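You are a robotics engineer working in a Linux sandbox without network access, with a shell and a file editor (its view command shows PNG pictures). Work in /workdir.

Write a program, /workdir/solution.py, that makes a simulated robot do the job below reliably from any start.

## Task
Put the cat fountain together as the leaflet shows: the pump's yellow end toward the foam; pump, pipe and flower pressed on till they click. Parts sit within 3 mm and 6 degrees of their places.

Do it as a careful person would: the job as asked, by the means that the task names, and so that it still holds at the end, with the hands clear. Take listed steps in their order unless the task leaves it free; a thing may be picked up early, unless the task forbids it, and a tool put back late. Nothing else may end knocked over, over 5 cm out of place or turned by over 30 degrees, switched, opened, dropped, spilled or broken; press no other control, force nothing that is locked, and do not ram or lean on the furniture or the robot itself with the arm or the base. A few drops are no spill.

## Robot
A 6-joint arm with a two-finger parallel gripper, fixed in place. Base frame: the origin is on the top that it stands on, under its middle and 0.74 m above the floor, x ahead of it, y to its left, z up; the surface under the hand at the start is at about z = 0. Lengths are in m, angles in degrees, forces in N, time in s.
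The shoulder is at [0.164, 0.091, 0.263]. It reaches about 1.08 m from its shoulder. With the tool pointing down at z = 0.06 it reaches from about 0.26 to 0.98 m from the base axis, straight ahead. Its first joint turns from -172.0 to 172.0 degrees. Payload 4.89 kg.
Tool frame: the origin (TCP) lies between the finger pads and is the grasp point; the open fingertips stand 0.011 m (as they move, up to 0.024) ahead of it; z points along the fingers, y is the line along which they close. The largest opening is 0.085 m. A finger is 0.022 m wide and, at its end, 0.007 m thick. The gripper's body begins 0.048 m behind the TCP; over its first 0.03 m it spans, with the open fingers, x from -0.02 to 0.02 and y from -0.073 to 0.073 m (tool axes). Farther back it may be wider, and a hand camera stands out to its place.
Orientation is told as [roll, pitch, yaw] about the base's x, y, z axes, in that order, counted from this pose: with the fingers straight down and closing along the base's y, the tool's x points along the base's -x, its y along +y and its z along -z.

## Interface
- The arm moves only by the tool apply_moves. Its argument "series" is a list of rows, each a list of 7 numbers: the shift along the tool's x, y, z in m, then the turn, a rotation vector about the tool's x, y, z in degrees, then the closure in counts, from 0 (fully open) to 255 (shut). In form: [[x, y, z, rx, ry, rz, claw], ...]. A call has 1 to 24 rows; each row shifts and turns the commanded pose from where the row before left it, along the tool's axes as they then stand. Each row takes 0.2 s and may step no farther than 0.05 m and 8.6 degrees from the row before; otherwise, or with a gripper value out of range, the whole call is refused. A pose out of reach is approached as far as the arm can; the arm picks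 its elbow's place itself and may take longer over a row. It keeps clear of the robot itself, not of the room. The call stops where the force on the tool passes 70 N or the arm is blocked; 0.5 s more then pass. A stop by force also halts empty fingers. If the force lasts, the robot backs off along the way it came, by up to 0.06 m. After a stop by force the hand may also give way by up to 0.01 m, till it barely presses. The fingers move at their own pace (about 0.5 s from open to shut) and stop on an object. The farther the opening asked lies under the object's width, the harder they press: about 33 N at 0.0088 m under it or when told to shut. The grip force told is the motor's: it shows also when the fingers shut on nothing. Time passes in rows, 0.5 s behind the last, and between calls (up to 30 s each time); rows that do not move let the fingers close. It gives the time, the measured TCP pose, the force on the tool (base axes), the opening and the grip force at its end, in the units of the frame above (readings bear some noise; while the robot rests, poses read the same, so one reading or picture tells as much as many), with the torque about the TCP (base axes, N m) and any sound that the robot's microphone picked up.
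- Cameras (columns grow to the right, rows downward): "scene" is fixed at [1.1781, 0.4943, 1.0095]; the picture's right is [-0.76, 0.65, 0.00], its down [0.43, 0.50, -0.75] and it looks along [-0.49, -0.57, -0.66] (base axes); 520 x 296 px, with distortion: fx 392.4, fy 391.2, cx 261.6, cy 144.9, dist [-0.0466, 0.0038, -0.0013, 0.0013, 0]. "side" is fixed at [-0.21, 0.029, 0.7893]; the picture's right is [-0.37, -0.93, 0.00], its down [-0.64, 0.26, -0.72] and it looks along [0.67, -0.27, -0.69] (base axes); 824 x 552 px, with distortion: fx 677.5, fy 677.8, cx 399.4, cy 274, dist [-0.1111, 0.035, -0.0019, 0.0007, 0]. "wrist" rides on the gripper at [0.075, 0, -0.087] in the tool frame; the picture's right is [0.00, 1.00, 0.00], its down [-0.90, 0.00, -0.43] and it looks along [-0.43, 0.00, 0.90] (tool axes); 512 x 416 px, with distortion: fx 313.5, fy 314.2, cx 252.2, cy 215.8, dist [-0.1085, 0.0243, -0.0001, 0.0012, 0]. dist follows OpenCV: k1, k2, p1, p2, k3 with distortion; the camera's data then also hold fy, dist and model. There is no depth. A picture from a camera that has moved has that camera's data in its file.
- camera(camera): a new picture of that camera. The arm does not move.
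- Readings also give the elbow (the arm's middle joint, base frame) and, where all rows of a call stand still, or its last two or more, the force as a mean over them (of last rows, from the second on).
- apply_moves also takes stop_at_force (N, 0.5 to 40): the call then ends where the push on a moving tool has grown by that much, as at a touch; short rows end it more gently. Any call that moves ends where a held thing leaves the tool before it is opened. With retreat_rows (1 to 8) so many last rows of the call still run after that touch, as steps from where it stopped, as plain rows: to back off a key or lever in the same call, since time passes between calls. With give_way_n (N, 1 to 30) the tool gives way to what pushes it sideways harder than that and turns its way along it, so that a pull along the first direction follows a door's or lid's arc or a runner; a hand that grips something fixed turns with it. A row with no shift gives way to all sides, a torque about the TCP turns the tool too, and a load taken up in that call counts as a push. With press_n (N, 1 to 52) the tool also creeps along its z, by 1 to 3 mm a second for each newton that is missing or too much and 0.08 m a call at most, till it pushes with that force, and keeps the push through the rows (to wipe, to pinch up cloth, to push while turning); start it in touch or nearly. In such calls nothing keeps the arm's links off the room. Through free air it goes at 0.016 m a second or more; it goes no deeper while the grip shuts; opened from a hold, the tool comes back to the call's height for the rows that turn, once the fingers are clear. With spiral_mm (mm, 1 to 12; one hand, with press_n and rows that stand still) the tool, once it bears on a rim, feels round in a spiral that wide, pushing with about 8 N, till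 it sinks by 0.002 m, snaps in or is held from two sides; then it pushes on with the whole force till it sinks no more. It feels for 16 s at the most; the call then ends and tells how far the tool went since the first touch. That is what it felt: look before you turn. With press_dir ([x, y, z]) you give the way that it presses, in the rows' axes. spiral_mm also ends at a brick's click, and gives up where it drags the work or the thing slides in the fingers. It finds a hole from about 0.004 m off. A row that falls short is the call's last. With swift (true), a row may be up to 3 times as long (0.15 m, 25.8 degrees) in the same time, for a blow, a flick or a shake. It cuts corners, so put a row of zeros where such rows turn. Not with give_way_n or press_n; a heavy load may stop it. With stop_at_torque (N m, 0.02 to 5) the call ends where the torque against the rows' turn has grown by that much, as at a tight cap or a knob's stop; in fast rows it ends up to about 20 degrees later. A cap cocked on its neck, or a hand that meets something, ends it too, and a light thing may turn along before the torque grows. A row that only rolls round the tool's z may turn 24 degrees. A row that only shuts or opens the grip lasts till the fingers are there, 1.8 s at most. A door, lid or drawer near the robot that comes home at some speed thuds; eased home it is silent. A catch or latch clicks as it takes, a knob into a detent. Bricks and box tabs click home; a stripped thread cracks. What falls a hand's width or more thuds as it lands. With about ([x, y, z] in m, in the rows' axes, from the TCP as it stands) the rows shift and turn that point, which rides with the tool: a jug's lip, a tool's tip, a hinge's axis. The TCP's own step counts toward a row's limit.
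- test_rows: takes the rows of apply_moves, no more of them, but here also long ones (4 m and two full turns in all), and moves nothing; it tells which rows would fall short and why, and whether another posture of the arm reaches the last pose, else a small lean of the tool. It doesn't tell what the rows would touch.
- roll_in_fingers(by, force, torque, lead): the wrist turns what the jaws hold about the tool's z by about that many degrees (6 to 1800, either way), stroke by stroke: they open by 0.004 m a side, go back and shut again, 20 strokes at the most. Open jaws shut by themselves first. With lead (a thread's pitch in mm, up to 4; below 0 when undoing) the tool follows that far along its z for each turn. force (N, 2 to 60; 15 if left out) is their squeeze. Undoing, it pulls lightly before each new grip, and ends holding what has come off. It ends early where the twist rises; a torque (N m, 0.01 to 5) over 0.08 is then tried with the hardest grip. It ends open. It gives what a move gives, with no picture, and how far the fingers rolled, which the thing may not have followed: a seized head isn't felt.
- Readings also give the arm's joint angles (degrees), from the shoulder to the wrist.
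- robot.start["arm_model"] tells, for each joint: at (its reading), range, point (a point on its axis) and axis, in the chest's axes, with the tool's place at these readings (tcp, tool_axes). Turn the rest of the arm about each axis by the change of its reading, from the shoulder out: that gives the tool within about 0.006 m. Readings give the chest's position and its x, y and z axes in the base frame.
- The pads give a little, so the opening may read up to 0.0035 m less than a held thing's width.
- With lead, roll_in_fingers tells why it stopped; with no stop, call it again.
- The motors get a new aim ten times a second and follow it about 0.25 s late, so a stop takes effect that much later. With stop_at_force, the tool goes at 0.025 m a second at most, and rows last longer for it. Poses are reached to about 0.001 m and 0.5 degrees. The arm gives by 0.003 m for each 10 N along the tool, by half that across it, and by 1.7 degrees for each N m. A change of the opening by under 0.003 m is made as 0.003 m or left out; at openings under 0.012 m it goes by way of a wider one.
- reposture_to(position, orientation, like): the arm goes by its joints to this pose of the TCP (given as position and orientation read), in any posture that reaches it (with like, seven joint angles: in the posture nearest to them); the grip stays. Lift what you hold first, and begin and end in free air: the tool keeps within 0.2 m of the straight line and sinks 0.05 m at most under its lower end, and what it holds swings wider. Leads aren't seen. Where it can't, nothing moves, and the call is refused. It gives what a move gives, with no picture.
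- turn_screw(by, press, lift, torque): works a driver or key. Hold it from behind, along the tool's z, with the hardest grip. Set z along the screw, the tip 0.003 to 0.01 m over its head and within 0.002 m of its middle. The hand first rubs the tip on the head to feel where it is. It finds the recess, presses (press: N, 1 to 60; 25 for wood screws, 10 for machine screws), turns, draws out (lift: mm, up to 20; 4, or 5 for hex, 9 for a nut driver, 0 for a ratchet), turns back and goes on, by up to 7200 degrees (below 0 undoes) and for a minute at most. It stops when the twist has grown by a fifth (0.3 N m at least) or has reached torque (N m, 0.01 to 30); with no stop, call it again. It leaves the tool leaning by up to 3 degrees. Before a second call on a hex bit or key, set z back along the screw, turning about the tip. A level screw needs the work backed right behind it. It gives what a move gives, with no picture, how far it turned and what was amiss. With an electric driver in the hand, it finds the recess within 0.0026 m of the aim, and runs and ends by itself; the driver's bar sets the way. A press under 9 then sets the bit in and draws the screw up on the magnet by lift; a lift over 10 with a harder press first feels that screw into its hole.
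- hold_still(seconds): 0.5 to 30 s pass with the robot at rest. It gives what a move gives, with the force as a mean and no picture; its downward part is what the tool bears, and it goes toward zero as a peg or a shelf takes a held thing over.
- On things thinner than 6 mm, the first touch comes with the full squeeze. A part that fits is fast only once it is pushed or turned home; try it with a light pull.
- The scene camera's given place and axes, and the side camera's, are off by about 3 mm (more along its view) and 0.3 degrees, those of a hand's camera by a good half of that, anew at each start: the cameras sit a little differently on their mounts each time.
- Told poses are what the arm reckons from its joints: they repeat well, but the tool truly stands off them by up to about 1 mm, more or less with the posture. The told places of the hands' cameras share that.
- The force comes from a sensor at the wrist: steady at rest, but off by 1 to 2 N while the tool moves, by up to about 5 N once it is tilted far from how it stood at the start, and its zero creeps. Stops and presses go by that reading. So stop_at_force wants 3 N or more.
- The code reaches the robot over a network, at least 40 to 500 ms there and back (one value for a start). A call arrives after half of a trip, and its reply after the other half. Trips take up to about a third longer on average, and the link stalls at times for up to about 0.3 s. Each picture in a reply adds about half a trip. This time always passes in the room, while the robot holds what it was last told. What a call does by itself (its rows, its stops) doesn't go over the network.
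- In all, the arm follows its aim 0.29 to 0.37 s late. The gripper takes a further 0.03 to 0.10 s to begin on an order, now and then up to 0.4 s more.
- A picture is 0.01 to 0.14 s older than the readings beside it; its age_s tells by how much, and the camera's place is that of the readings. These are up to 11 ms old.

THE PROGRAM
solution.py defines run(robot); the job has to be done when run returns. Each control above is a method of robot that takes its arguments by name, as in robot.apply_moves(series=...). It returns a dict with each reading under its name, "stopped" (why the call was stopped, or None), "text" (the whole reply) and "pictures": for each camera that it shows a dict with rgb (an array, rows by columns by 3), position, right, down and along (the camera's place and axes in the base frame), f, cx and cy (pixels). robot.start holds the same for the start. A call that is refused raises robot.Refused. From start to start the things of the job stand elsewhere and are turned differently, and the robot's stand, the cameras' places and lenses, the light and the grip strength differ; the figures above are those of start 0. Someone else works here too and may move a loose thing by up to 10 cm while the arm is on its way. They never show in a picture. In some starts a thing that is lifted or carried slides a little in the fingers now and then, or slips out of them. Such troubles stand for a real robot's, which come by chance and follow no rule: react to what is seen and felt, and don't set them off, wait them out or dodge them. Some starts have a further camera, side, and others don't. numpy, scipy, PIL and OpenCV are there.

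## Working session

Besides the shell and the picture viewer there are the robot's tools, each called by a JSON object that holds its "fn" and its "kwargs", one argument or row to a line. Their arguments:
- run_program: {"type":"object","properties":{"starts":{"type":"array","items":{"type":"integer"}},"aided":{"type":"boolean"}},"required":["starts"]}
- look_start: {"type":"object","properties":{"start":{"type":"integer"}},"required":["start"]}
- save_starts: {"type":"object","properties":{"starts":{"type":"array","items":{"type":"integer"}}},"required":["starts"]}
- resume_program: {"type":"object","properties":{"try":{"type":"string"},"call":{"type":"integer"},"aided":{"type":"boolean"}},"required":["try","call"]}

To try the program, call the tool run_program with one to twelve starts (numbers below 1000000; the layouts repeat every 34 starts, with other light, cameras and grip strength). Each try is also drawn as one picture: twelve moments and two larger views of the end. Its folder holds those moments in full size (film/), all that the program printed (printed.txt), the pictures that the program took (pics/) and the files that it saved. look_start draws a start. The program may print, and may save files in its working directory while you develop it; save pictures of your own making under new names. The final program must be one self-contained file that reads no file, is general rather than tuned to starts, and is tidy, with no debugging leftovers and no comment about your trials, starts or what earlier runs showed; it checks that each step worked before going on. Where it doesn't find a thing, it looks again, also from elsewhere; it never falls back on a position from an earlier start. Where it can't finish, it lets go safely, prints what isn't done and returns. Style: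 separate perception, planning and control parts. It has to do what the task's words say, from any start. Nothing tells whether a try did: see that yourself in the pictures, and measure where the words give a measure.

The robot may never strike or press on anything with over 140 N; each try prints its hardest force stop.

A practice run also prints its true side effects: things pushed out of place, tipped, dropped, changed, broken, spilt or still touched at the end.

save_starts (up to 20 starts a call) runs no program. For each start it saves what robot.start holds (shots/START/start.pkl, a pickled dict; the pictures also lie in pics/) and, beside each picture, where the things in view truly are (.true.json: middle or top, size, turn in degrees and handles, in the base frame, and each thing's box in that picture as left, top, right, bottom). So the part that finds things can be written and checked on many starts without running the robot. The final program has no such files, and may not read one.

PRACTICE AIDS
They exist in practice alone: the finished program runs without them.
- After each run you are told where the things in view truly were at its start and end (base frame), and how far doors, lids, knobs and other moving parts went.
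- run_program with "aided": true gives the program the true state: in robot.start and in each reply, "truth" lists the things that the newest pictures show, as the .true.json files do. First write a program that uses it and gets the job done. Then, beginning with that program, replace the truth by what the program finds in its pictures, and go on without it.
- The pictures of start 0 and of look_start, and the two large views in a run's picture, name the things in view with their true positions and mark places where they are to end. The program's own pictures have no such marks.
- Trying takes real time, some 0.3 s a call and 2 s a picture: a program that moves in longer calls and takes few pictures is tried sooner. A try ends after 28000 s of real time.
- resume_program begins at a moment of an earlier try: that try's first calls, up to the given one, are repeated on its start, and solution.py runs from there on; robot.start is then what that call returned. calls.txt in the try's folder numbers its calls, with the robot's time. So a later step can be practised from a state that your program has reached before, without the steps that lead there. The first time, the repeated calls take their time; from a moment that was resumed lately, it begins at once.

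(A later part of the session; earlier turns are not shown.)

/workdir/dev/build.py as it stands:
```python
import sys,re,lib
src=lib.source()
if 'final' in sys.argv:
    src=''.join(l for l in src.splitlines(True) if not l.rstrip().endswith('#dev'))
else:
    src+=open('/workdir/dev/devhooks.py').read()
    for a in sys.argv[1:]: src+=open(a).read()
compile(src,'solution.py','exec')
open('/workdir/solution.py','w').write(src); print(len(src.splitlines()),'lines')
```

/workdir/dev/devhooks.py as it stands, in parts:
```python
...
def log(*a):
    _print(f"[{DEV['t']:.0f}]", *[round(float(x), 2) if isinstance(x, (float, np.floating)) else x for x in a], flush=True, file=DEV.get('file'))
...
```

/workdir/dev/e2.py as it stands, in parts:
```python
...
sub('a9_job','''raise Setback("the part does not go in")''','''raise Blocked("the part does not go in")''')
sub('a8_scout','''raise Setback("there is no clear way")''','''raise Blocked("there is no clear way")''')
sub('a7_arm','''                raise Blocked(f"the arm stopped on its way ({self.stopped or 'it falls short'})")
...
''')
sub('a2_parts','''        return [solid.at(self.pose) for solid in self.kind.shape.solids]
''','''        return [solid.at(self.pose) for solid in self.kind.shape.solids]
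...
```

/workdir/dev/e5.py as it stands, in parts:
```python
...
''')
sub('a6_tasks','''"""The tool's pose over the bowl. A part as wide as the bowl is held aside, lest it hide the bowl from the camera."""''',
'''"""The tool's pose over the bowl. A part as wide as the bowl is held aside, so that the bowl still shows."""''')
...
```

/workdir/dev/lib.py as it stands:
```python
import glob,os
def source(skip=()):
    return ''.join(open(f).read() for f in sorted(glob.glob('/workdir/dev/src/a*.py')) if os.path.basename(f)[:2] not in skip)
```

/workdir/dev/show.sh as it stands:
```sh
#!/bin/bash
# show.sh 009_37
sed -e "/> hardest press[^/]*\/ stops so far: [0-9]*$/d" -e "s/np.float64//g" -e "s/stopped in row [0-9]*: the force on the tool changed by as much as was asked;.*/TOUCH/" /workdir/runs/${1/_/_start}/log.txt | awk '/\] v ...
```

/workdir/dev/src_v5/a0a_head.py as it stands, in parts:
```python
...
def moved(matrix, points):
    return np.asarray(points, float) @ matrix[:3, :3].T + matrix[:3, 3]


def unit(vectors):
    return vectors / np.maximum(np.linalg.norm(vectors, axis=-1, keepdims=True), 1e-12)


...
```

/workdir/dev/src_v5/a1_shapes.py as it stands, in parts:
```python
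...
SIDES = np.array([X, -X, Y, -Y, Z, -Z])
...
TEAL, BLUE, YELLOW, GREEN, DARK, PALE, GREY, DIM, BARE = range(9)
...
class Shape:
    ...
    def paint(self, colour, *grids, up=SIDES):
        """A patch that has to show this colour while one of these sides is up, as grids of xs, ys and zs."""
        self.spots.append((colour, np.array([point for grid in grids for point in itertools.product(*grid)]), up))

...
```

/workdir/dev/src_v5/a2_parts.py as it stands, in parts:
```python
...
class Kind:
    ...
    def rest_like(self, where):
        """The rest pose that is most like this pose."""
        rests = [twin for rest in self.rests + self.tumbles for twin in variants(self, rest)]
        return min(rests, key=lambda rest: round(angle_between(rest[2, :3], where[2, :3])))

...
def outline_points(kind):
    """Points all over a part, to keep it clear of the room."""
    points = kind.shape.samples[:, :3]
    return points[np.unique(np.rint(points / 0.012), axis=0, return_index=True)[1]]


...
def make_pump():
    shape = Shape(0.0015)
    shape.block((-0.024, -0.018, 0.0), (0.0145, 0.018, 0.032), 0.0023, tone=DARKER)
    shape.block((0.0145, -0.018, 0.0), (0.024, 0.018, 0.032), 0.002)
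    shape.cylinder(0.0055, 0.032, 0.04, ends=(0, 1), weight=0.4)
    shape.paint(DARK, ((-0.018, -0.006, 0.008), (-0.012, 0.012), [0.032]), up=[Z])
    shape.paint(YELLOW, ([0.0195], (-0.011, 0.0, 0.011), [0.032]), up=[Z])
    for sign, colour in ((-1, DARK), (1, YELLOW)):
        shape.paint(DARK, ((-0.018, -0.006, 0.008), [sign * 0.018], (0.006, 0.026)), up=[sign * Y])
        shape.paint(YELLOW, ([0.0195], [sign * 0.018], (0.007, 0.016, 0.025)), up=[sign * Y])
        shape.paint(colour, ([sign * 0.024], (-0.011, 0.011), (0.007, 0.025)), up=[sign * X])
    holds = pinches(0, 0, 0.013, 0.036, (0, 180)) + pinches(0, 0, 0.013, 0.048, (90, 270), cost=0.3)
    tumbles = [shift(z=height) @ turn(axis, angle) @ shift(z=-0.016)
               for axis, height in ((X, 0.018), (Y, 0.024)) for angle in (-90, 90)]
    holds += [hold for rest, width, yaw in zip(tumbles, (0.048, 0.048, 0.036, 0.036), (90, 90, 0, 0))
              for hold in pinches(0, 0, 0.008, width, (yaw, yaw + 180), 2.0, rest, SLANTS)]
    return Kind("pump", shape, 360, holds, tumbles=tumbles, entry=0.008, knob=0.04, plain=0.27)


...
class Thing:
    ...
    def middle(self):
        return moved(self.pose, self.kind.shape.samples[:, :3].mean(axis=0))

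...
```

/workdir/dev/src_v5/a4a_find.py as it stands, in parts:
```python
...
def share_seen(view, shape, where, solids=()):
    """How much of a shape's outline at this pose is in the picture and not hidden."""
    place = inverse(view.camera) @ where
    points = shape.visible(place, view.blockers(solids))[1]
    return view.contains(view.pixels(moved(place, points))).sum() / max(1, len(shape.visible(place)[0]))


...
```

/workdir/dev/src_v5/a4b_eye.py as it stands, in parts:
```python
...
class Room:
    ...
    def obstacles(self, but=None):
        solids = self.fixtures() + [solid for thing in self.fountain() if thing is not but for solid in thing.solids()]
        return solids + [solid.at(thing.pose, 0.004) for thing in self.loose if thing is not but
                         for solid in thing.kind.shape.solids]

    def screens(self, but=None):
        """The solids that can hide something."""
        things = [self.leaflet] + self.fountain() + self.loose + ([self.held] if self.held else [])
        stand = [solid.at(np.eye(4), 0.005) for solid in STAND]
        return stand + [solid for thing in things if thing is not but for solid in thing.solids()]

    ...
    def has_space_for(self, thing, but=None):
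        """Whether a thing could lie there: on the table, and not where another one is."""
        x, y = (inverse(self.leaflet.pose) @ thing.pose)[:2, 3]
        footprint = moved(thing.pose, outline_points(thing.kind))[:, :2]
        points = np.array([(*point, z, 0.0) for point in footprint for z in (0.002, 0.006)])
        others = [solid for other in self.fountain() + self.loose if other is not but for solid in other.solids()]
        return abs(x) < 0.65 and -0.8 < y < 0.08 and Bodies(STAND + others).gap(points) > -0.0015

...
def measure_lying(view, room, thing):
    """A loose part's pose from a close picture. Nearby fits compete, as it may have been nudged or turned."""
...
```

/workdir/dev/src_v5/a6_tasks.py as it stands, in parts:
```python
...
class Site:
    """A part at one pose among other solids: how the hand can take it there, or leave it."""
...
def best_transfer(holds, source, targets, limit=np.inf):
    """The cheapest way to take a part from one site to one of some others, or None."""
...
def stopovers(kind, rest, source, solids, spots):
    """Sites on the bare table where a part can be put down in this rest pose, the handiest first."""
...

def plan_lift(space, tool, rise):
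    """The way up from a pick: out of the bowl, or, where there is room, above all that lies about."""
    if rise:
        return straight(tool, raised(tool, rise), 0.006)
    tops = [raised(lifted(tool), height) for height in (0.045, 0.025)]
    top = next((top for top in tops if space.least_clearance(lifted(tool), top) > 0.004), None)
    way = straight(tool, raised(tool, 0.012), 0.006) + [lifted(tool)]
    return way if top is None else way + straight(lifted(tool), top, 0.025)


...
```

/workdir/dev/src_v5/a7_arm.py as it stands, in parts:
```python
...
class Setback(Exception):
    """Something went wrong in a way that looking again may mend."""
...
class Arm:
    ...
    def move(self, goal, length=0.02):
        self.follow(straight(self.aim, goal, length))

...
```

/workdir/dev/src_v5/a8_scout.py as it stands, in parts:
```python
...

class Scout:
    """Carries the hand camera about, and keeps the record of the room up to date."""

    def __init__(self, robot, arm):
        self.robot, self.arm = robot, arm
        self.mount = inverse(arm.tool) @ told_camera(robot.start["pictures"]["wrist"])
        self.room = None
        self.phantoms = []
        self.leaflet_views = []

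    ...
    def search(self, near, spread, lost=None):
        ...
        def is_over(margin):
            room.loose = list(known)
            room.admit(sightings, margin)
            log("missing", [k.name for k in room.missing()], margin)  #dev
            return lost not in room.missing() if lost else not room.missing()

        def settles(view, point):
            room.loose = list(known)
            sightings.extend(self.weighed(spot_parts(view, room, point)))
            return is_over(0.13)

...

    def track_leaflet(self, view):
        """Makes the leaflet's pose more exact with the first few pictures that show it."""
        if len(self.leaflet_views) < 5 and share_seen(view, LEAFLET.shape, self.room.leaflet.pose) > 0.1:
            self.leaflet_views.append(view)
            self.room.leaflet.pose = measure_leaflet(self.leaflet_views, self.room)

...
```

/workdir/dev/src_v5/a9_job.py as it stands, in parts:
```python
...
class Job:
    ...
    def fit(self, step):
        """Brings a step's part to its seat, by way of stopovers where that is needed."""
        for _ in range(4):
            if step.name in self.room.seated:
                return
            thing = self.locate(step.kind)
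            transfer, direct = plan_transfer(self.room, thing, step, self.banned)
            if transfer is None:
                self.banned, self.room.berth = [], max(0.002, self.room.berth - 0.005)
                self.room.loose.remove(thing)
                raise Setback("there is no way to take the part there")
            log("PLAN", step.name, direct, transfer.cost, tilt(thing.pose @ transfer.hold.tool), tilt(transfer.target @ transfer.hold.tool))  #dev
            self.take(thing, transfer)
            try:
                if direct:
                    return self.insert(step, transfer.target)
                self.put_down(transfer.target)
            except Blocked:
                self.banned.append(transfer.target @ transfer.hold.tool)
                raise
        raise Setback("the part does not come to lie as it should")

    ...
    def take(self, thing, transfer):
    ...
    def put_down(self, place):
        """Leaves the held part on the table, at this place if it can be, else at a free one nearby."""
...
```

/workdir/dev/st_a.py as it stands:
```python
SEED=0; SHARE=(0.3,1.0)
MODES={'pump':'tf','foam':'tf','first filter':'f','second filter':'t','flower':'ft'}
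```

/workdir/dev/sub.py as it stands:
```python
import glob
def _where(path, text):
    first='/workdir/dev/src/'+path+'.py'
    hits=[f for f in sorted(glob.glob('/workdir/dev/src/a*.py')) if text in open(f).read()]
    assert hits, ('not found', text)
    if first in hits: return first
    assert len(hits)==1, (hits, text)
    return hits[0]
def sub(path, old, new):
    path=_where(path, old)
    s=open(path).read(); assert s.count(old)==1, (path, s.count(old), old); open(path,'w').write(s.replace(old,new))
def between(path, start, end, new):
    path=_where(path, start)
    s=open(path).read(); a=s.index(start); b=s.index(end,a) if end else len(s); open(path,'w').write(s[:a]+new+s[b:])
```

View /workdir/dev/a.png

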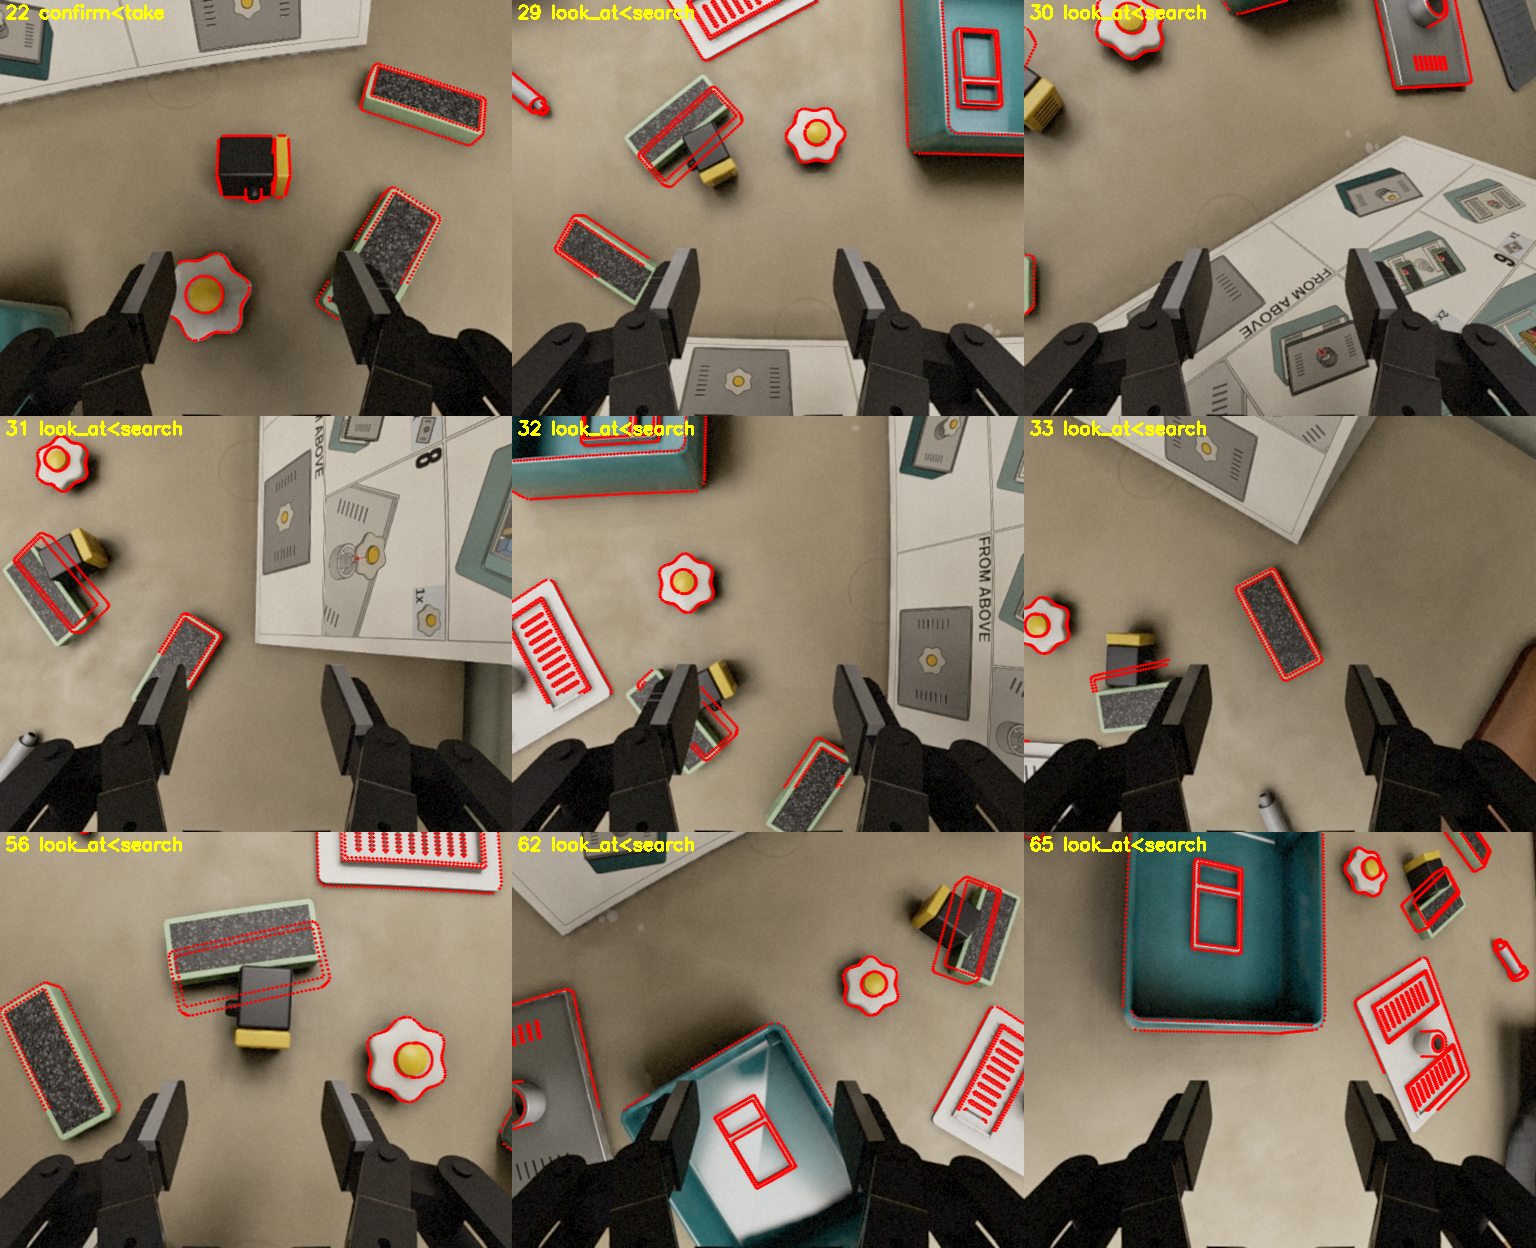

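```bash
cd /workdir/dev; cat > e6.py <<'EOF'
from sub import *
sub('a8_scout','''            room.loose = list(known)
            sightings.extend(''','''            room.loose = list(known)
            self.track_loose(view)
            sightings.extend(''')
sub('a8_scout','''    def track_leaflet(self, view):''','''    def track_loose(self, view):
        """Follows the known parts that show in a picture, as a falling one may have pushed them."""
        for thing in self.room.loose:
            if share_seen(view, thing.kind.shape, thing.pose, self.room.screens(thing)) > 0.5:
                found = measure_lying(view, self.room, thing)
                if found.score > thing.kind.plain + CLEAR:
                    thing.pose = found.pose

    def track_leaflet(self, view):''')
sub('a8_scout','''is_over(0.13)''','''is_over(CLEAR)''')
sub('a8_scout','''class Scout:
''','''CLEAR = 0.13  # the margin by which a sighting's score leaves no doubt


class Scout:
''')
sub('a4b_eye','''        footprint = moved(thing.pose, outline_points(thing.kind))[:, :2]
''','''        footprint = moved(thing.pose, outline_points(thing.kind))[:, :2]
        footprint += 0.003 * unit(thing.middle()[:2] - footprint)  # it may touch another
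''')
sub('a2_parts','''    shape.paint(YELLOW, ([0.0195], (-0.011, 0.0, 0.011), [0.032]), up=[Z])
''','''    shape.paint(YELLOW, ([0.0195], (-0.011, 0.0, 0.011), [0.032]), up=[Z])
    shape.paint(DARK, ((-0.002, 0.002), (-0.002, 0.002), [0.037]), up=SIDES[:4])
''')
sub('a6_tasks','''def plan_lift(space, tool, rise):''','''def plan_clearing(room, thing):
    """A loose part that crowds this one, and how to move it aside; None and None if there is none to move."""
    points = moved(thing.pose, outline_points(thing.kind))
    gaps = {other: min(solid.gaps(points).min() for solid in other.solids())
            for other in room.loose if other is not thing}
    for other in sorted((other for other in gaps if gaps[other] < 0.035), key=gaps.get):
        kind, solids = other.kind, room.obstacles(other)
        spots = room.spots()
        spots = spots[np.linalg.norm(spots - thing.middle()[:2], axis=1) > thing.kind.radius + kind.radius + 0.06]
        sites = stopovers(kind, kind.rest_like(other.pose), other.pose, solids, spots)[:24]
        transfer = best_transfer(kind.holds, Site(kind, other.pose, solids), sites)
        if transfer:
            return other, transfer
    return None, None


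def plan_lift(space, tool, rise):''')
sub('a9_job','''            if transfer is None:
                self.banned, self.room.berth = [], max(0.002, self.room.berth - 0.005)
                self.room.loose.remove(thing)
                raise Setback("there is no way to take the part there")
''','''            if transfer is None:
                thing, transfer = plan_clearing(self.room, thing)
            if transfer is None:
                ...
''')
EOF
grep -n "def fit" -A28 src/a9_job.py
```

```text
49:    def fit(self, step):
50-        """Brings a step's part to its seat, by way of stopovers where that is needed."""
51-        for _ in range(4):
52-            if step.name in self.room.seated:
53-                return
54-            thing = self.locate(step.kind)
55-            transfer, direct = plan_transfer(self.room, thing, step, self.banned)
56-            if transfer is None:
57-                self.banned, self.room.berth = [], max(0.002, self.room.berth - 0.005)
58-                self.room.loose.remove(thing)
59-                raise Setback("there is no way to take the part there")
60-            log("PLAN", step.name, direct, transfer.cost, tilt(thing.pose @ transfer.hold.tool), tilt(transfer.target @ transfer.hold.tool))  #dev
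61-            self.take(thing, transfer)
62-            try:
63-                if direct:
64-                    return self.insert(step, transfer.target)
65-                self.put_down(transfer.target)
66-            except Blocked:
67-                self.banned.append(transfer.target @ transfer.hold.tool)
68-                raise
69-        raise Setback("the part does not come to lie as it should")
70-
71-    def locate(self, kind):
72-        """The nearest part of a kind. If none is found, the whole table is looked over afresh."""
73-        room = self.room
74-        if kind in room.missing():
75-            self.scout.search(self.origin[:3, 3], 0.15, kind)
76-        if kind in room.missing() and kind in room.fallen:
77-            self.scout.search_perches(kind, self.origin)
```

```bash
cd /workdir/dev; python3 - <<'EOF'
s=open('e6.py').read()
s=s[:s.index("sub('a9_job'")]+'''
sub('a9_job',"""            if transfer is None:
                self.banned, self.room.berth = [], max(0.002, self.room.berth - 0.005)
                self.room.loose.remove(thing)
                raise Setback("there is no way to take the part there")
""","""            if transfer is None:
                self.make_room(thing)
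                raise Setback("there is no way to take the part there")
""")
sub('a9_job',"""    def locate(self, kind):""","""    def make_room(self, thing):
        \\"\\"\\"For a part that cannot be taken: moves aside what crowds it, plans less warily, and looks for it anew.\\"\\"\\"
        room = self.room
        other, transfer = plan_clearing(room, thing)
        if other:
            log("CLEARING", other.kind.name, transfer.cost)  #dev
            self.take(other, transfer)
            self.put_down(transfer.target)
        self.origin, self.banned, room.berth = thing.pose, [], max(0.002, room.berth - 0.005)
        room.loose.remove(thing)

    def locate(self, kind):""")
'''
open('e6.py','w').write(s)
EOF
python3 e6.py; python3 build.py stress.py st_a.py
```

```text
2328 lines
```

{"fn": "run_program", "kwargs": {
  "starts": [77],
  "aided": true
}}

```text
start 77: the program ran to its end; ended at 1202 s after 543 calls; force stops 0; side effects: none; picture: runs/029_start77/film.png
truly, at the start (base frame, m): fountain bowl middle [0.567, -0.265, 0.035], turned -90.0 degrees; foam strainer middle [0.825, -0.194, 0.014], turned 177.0 degrees; filter holder middle [0.333, -0.201, 0.015], turned -60.0 degrees; carbon filter middle [0.31, -0.396, 0.008], turned 132.0 degrees; carbon filter middle [0.228, -0.516, 0.008], turned 58.0 degrees; drinking dish middle [0.787, -0.47, 0.017], turned -106.0 degrees; fountain pump middle [0.595, -0.454, 0.02], turned -102.0 degrees; riser pipe middle [0.126, -0.341, 0.011], turned -37.0 degrees; flower spout middle [0.43, -0.397, 0.014], turned -148.0 degrees; leaflet middle [0.459, -0.692, 0.133], turned 179.0 degrees
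truly, at the end (base frame, m): fountain bowl middle [0.567, -0.265, 0.035], turned -90.0 degrees; foam strainer middle [0.567, -0.304, 0.02], turned 91.0 degrees; filter holder middle [0.567, -0.264, 0.063], turned -89.0 degrees; carbon filter middle [0.568, -0.32, 0.06], turned -89.0 degrees; carbon filter middle [0.567, -0.21, 0.06], turned -90.0 degrees; drinking dish middle [0.567, -0.265, 0.081], turned -90.0 degrees; fountain pump middle [0.567, -0.265, 0.026], turned -89.0 degrees; riser pipe middle [0.567, -0.265, 0.076], turned 177.0 degrees; flower spout middle [0.457, -0.126, 0.027], turned 74.0 degrees
pump: stress drop
pump: stress drop
foam: stress drop
foam: the part has been moved
foam: stress drop
first filter: stress drop
second filter: stress drop
flower: stress drop
flower: there is no way to take the part there
flower: there is no way to take the part there
flower: there is no way to take the part there
flower: there is no way to take the part there
flower: there is no way to take the part there
flower: there is no way to take the part there
flower: there is no way to take the part there
flower: there is no way to take the part there
flower: there is no way to take the part there
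flower: there is no way to take the part there
flower: there is no way to take the part there
flower: there is no way to take the part there
flower: there is no way to take the part there
Stopped: gave up on the flower
Not done: flower
```

```bash
cd /workdir/dev; ./show.sh 029_77 | cut -c1-200 | grep -A8 "DROP" | grep -v missing; ./show.sh 029_77 | grep -A30 "DROP flower" | tail -22 | cut -c1-200
```

```text
[76] DROP pump t [ 0.51 -0.45  0.05] 67.27 from bowl [ 0.18 -0.06]
pump: stress drop
v11 [81] leaflet [ 0.13 -0.3   0.22] 0.7 133
[81] lying filter 0.67 -1.1,0.4,0 0.89
[81] lying holder 0.68 -0.1,0.0,0 0.73
[81] lying flower 0.55 -0.9,1.3,-0 1.1
[81] lying pipe 0.24 6.5,1.2,7 44.22
[81] spot [('pump', 0.59, '-0.2,1.3,-1'), ('pump', 0.54, '13.3,-8.7,89'), ('pump', 0.49, '-12.7,9.6,-91'), ('pump', 0.47, '14.9,-16.9,90'), ('pump', 0.39, '-11.5,1.3,-91'), ('pump', 0.37, '12.2,3.4,17
--
[105] DROP pump f [ 0.36 -0.49  0.08] 83.5 from bowl [ 0.23 -0.21]
pump: stress drop
v15 [112] leaflet [0.45 0.01 0.1 ] 0.67 164
[112] lying filter 0.79 -0.5,0.1,0 0.6
[112] lying filter 0.7 -0.3,0.3,0 0.83
[112] lying holder 0.63 0.5,-0.4,0 0.75
[112] lying flower 0.56 -0.4,1.6,2 0.58
[112] lying pipe 0.5 -0.1,0.2,0 0.61
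[112] spot [('pump', 0.65, '-0.1,0.9,0'), ('pump', 0.51, '4.2,-21.4,0'), ('pump', 0.42, '-17.4,-3.9,-90'), ('pump', 0.41, '-1.8,10.1,180'), ('pump', 0.27, '15.3,-4.7,91'), ('pump', 0.24, '-14.9,-9.7,-
--
[173] DROP foam t [ 0.63 -0.11  0.07] 67.87 from bowl [-0.16  0.06]
foam: stress drop
v25 [181] spot [('foam', 0.85, '4.3,13.5,-90'), ('foam', 0.85, '4.3,13.5,-90'), ('foam', 0.85, '-3.5,-13.4,90'), ('foam', 0.85, '-3.5,-13.4,90'), ('foam', 0.58, '-2.4,-3.2,89'), ('foam', 0.49, '11.6,1
[181] PLAN foam False 2.47 15.0 15.0
v26 [192] lying foam 0.76 4.2,13.8,-90 0.31
v27 [194] lying foam 0.71 -3.7,-13.6,91 28.49
foam: the part has been moved
[194] PLAN foam False 4.59 55.0 35.0
--
[244] DROP foam f [ 0.63 -0.11  0.08] 87.77 from bowl [-0.16  0.06]
foam: stress drop
v35 [252] spot [('foam', 0.77, '-0.4,-0.5,-1'), ('foam', 0.72, '5.1,-11.7,88'), ('foam', 0.72, '5.1,-11.7,88'), ('foam', 0.69, '-6.8,12.7,-92'), ('foam', 0.69, '-6.8,12.7,-92'), ('foam', 0.32, '15.1,1
[252] PLAN foam True 0.22 0.0 0.0
v36 [255] lying foam 0.73 -0.6,-0.2,-0 0.38
v37 [258] lying foam 0.67 -0.4,-0.1,0 0.38
[263] gripped 0.03 0.04 11.6
v38 [265] held foam fast [-0.14  0.07  0.03] [-0.   -0.08 -0.  ] [0.89 0.91 0.88 0.89 0.91]
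--
[380] DROP first filter f [ 0.36 -0.49  0.1 ] 82.06 from bowl [ 0.22 -0.21]
first filter: stress drop
v58 [388] leaflet [0.33 0.1  0.02] 0.63 191
[388] lying filter 0.8 -0.8,0.6,-0 95.72
[388] lying flower 0.56 -0.2,1.4,0 0.33
[388] spot [('filter', 0.78, '-1.2,-0.2,-0'), ('filter', 0.38, '-0.9,0.0,-1'), ('filter', 0.38, '-0.9,0.0,-1')]
[388] PLAN first filter True 0.33 0.0 0.0
v59 [395] lying filter 0.84 -0.1,0.8,-0 0.66
--
[445] DROP second filter t [ 0.28 -0.48  0.09] 80.7 from bowl [ 0.22 -0.29]
second filter: stress drop
v68 [453] lying flower 0.62 0.5,1.5,0 0.71
[453] spot [('filter', 0.84, '0.6,0.6,0'), ('filter', 0.43, '-8.4,-2.8,0'), ('filter', 0.34, '0.6,0.6,0'), ('filter', 0.33, '0.7,0.6,0'), ('filter', 0.29, '-28.5,-4.7,2')]
[453] PLAN second filter True 0.28 0.01 0.0
v69 [458] lying filter 0.84 0.1,0.4,0 0.58
v70 [461] lying filter 0.83 -0.1,0.3,0 0.27
[467] gripped 0.04 0.04 39.8
--
[535] DROP flower f [ 0.36 -0.38  0.09] 82.3 from bowl [ 0.12 -0.21]
flower: stress drop
v84 [542] spot [('flower', 0.37, '-5.2,19.0,-93'), ('flower', 0.36, '20.9,2.3,79'), ('flower', 0.27, '-13.1,-0.4,-95'), ('flower', 0.24, '17.6,-3.4,86')]
v85 [547] spot []
v86 [550] spot [('flower', 0.27, '-96.4,-486.8,15'), ('flower', 0.24, '-101.5,-452.4,-164')]
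v87 [554] spot []
[554] missing ['flower'] 0.13
v88 [559] spot [('flower', 0.24, '-6.2,0.7,24'), ('flower', 0.24, '-6.2,0.7,24')]
[559] missing ['flower'] 0.13
v89 [566] spot []
[566] missing ['flower'] 0.13
v90 [571] spot []
[571] missing ['flower'] 0.13
v91 [577] spot [('flower', 0.33, '14.5,-4.7,90')]
[577] missing ['flower'] 0.13
v92 [583] spot [('flower', 0.27, '522.5,-490.3,2'), ('flower', 0.27, '522.5,-490.3,2'), ('flower', 0.26, '521.6,-490.1,-27'), ('flower', 0.26, '521.6,-490.1,-27')]
[583] missing ['flower'] 0.13
v93 [588] spot []
[588] missing ['flower'] 0.13
v94 [592] spot [('flower', 0.53, '-648.3,-180.1,-44'), ('flower', 0.52, '-622.6,-167.1,144'), ('flower', 0.51, '-656.0,-168.5,-45'), ('flower', 0.51, '-633.4,-151.2,145')]
[592] missing [] 0.13
flower: there is no way to take the part there
v95 [600] spot [('flower', 0.47, '-623.2,-85.2,144'), ('flower', 0.46, '-630.6,-76.5,143'), ('flower', 0.45, '-653.6,-95.8,-31'), ('flower', 0.28, '-695.2,-46.3,-27')]
[600] missing [] 0.13
flower: there is no way to take the part there
v96 [607] spot [('flower', 0.35, '-734.6,78.6,152'), ('flower', 0.35, '-721.8,67.2,152'), ('flower', 0.23, '-674.7,30.2,143')]
[607] missing ['flower'] 0.13
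v97 [611] spot []
```

```bash
cd /workdir/dev; python3 vw.py 029_77 1.0 83 84 88 91 94 95 58 25 27
```

```text
(no output)
```

View /workdir/dev/a.png

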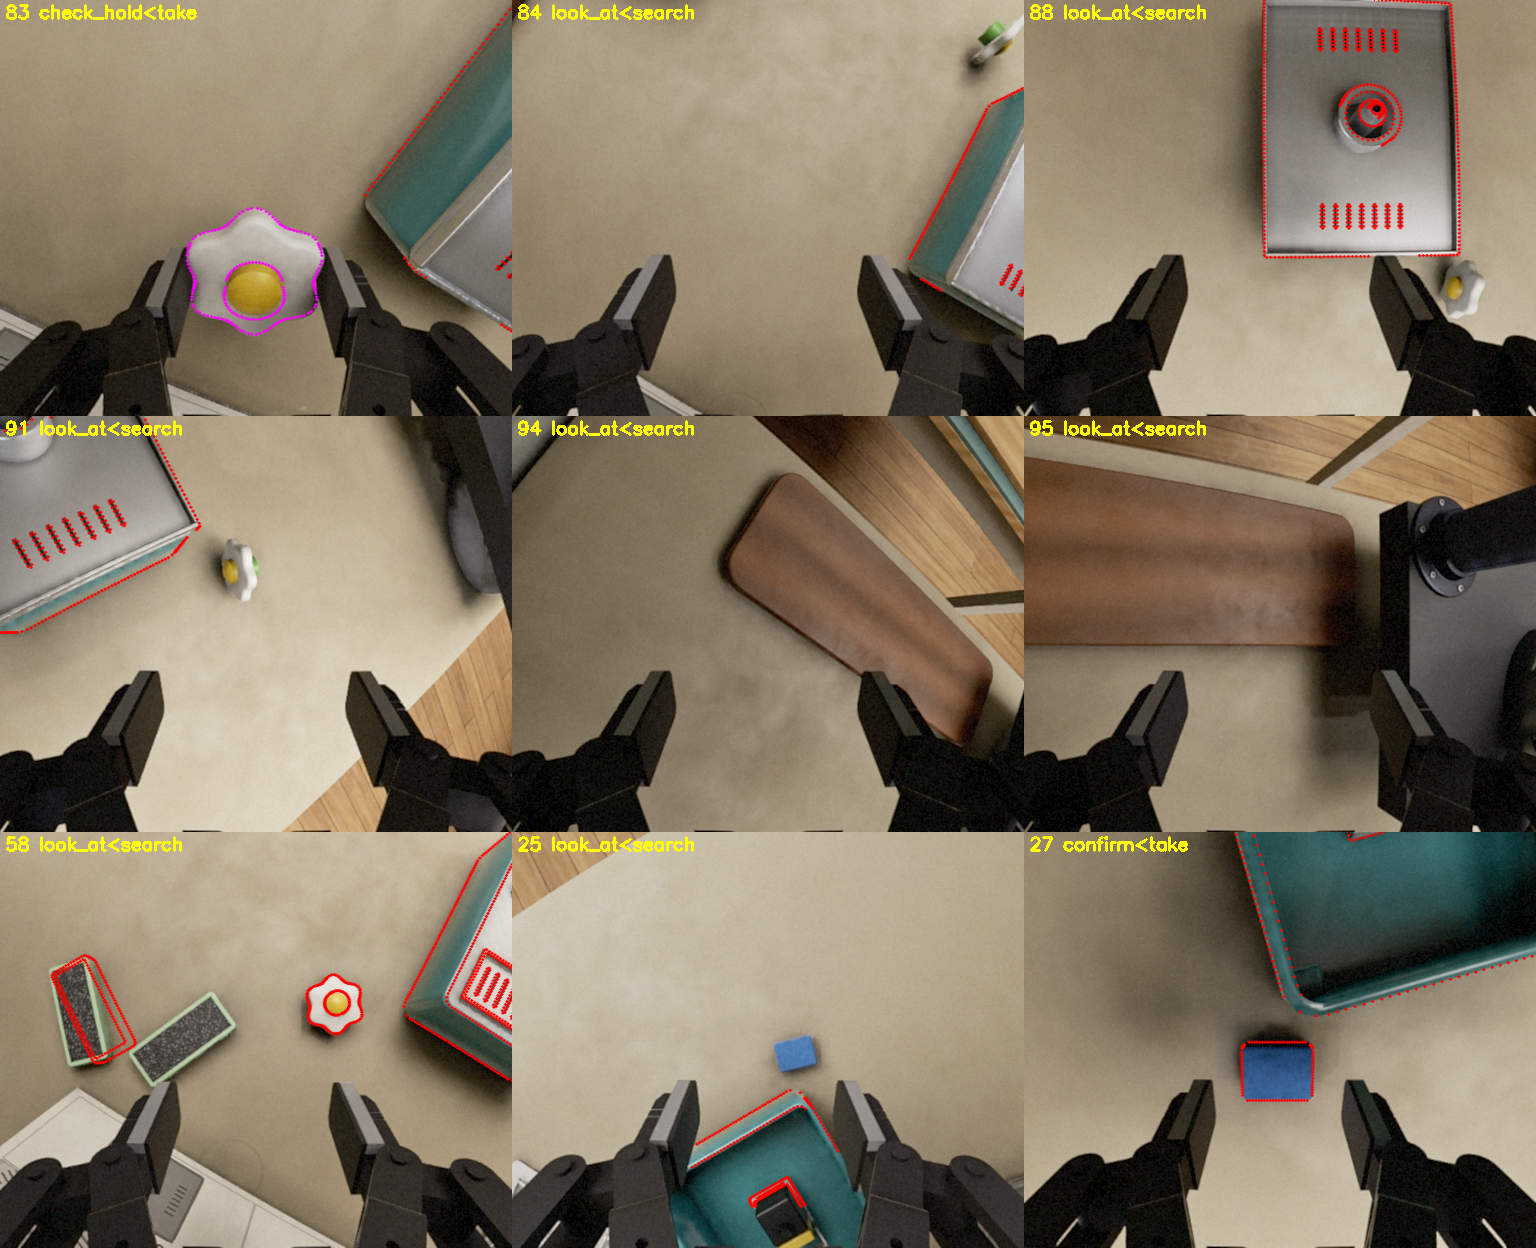

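```bash
cd /workdir/dev; ls; wc -l src/*; cat build.py; cat stress.py; cat st_a.py
```

```text
a.png
b.png
ba.py
ba2.py
brief.sh
build.py
c.png
cal0.txt
common.py
crop.py
d.png
devhooks.py
e.py
e1.py
e2.py
e3.py
e4.py
e5.py
e6.py
exl.py
exp1.py
exp2.py
exp3.py
exp_tail.py
explore_lib.py
h1.txt
h2.txt
kin.py
lay.py
layouts.txt
leaflets.pkl
lib.py
m2.py
mkexp.py
move.txt
move1.txt
plain.txt
plan_after.txt
plan_before.txt
proto_models.py
rect.py
s0.txt
s1.txt
selfcol.py
sheet0.png
sheet1.png
sheet2.png
show.sh
sight
slides.py
spot_after.txt
spot_before.txt
src
src_v1
src_v2
src_v3
src_v4
src_v5
st_a.py
stress.py
sub.py
t_admit.py
t_c.py
t_cal.py
t_cal2.py
t_col.py
t_cols.py
t_dbg.py
t_dbg2.py
t_f.py
t_find.py
t_flat.py
t_held.py
t_hit.py
t_hit2.py
t_hue.py
t_leaf.py
t_leaf2.py
t_noway.py
t_order.py
t_pipe.py
t_plan.py
t_pole.py
t_rigid.py
t_self.py
t_settle.py
t_sight.py
t_slips.py
t_sliver.py
t_spot.py
t_stand.py
t_strip.py
t_true_hold.py
t_y.py
t_yaw.py
tumble.txt
tumble1.txt
vis.py
vw.py
   144 src/a0a_head.py
    39 src/a0b_hand.py
   122 src/a1_shapes.py
   264 src/a2_parts.py
   189 src/a3_fit.py
   136 src/a4a_find.py
   281 src/a4b_eye.py
   172 src/a5_plan.py
   265 src/a6_tasks.py
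    91 src/a7_arm.py
   178 src/a8_scout.py
   353 src/a9_job.py
  2234 total
import sys,re,lib
src=lib.source()
if 'final' in sys.argv:
    src=''.join(l for l in src.splitlines(True) if not l.rstrip().endswith('#dev'))
else:
    src+=open('/workdir/dev/devhooks.py').read()
    for a in sys.argv[1:]: src+=open(a).read()
compile(src,'solution.py','exec')
open('/workdir/solution.py','w').write(src); print(len(src.splitlines()),'lines')


# ---- stress harness
_insert = Job.insert
ST = dict(rng=None, n={})
def stress_insert(self, step, planned):
    arm, room, scout, kind = self.arm, self.room, self.scout, step.kind
    if ST['rng'] is None:
        ST['rng'] = np.random.default_rng(int(abs(room.bowl.pose[0, 3]) * 1e7) + SEED)
    rng, n = ST['rng'], ST['n'].get(step.name, 0)
    modes = MODES.get(step.name, '')
    if n >= len(modes):
        return _insert(self, step, planned)
    ST['n'][step.name] = n + 1
    space = scout.space()
    if modes[n] == 'r':
        goal = plan_peek(space, kind, raised(planned, hover_height(kind, planned)), room.hold)
        route = space.route(arm.aim, goal)
        k = max(1, int(len(route) * rng.uniform(*SHARE)))
        while k > 22:
            arm.follow(route[:k - 12]); route = route[k - 12:]; k = 12
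        arm._send(route[:k])
    else:
        sites = stopovers(kind, kind.rests[0], room.held.pose, room.obstacles(), room.spots())[:40]
        pts = outline_points(kind)
        for i in range(4000):
            spot = sites[rng.integers(len(sites))].where[:2, 3]
            R = Rotation.random(random_state=rng).as_matrix()
            if R[2, 2] > (-0.3 if modes[n] == 'f' else 0.5) + i / 4000: continue
            where = pose(R, (*spot, 0.0)); where[:3, 3] -= moved(where, pts.mean(axis=0)) - (*spot, 0)
            where = raised(where, rng.uniform(0.02, 0.08) - moved(where, pts)[:, 2].min())
            tool = where @ room.hold.tool
            if space.clearance(tool) > 0.012 and Space(room.obstacles(), WIDEST).clearance(tool) > 0.012:
                route = space.route(arm.aim, tool)
                if route:
                    arm.follow(route); break
    held = arm.tool @ inverse(room.hold.tool)
    log('DROP', step.name, modes[n], held[:3, 3], angle_between(held[:3, 2], Z), 'from bowl', (inverse(room.bowl.pose) @ held)[:2, 3])
    arm.set_opening(min(WIDEST, room.hold.width + 0.02))
    arm.wait()
    room.held.pose = self.origin = held
    self.abandon()
    raise Setback("stress drop")
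Job.insert = stress_insert
Job.ATTEMPTS = 14
SEED=0; SHARE=(0.3,1.0)
MODES={'pump':'tf','foam':'tf','first filter':'f','second filter':'t','flower':'ft'}
```

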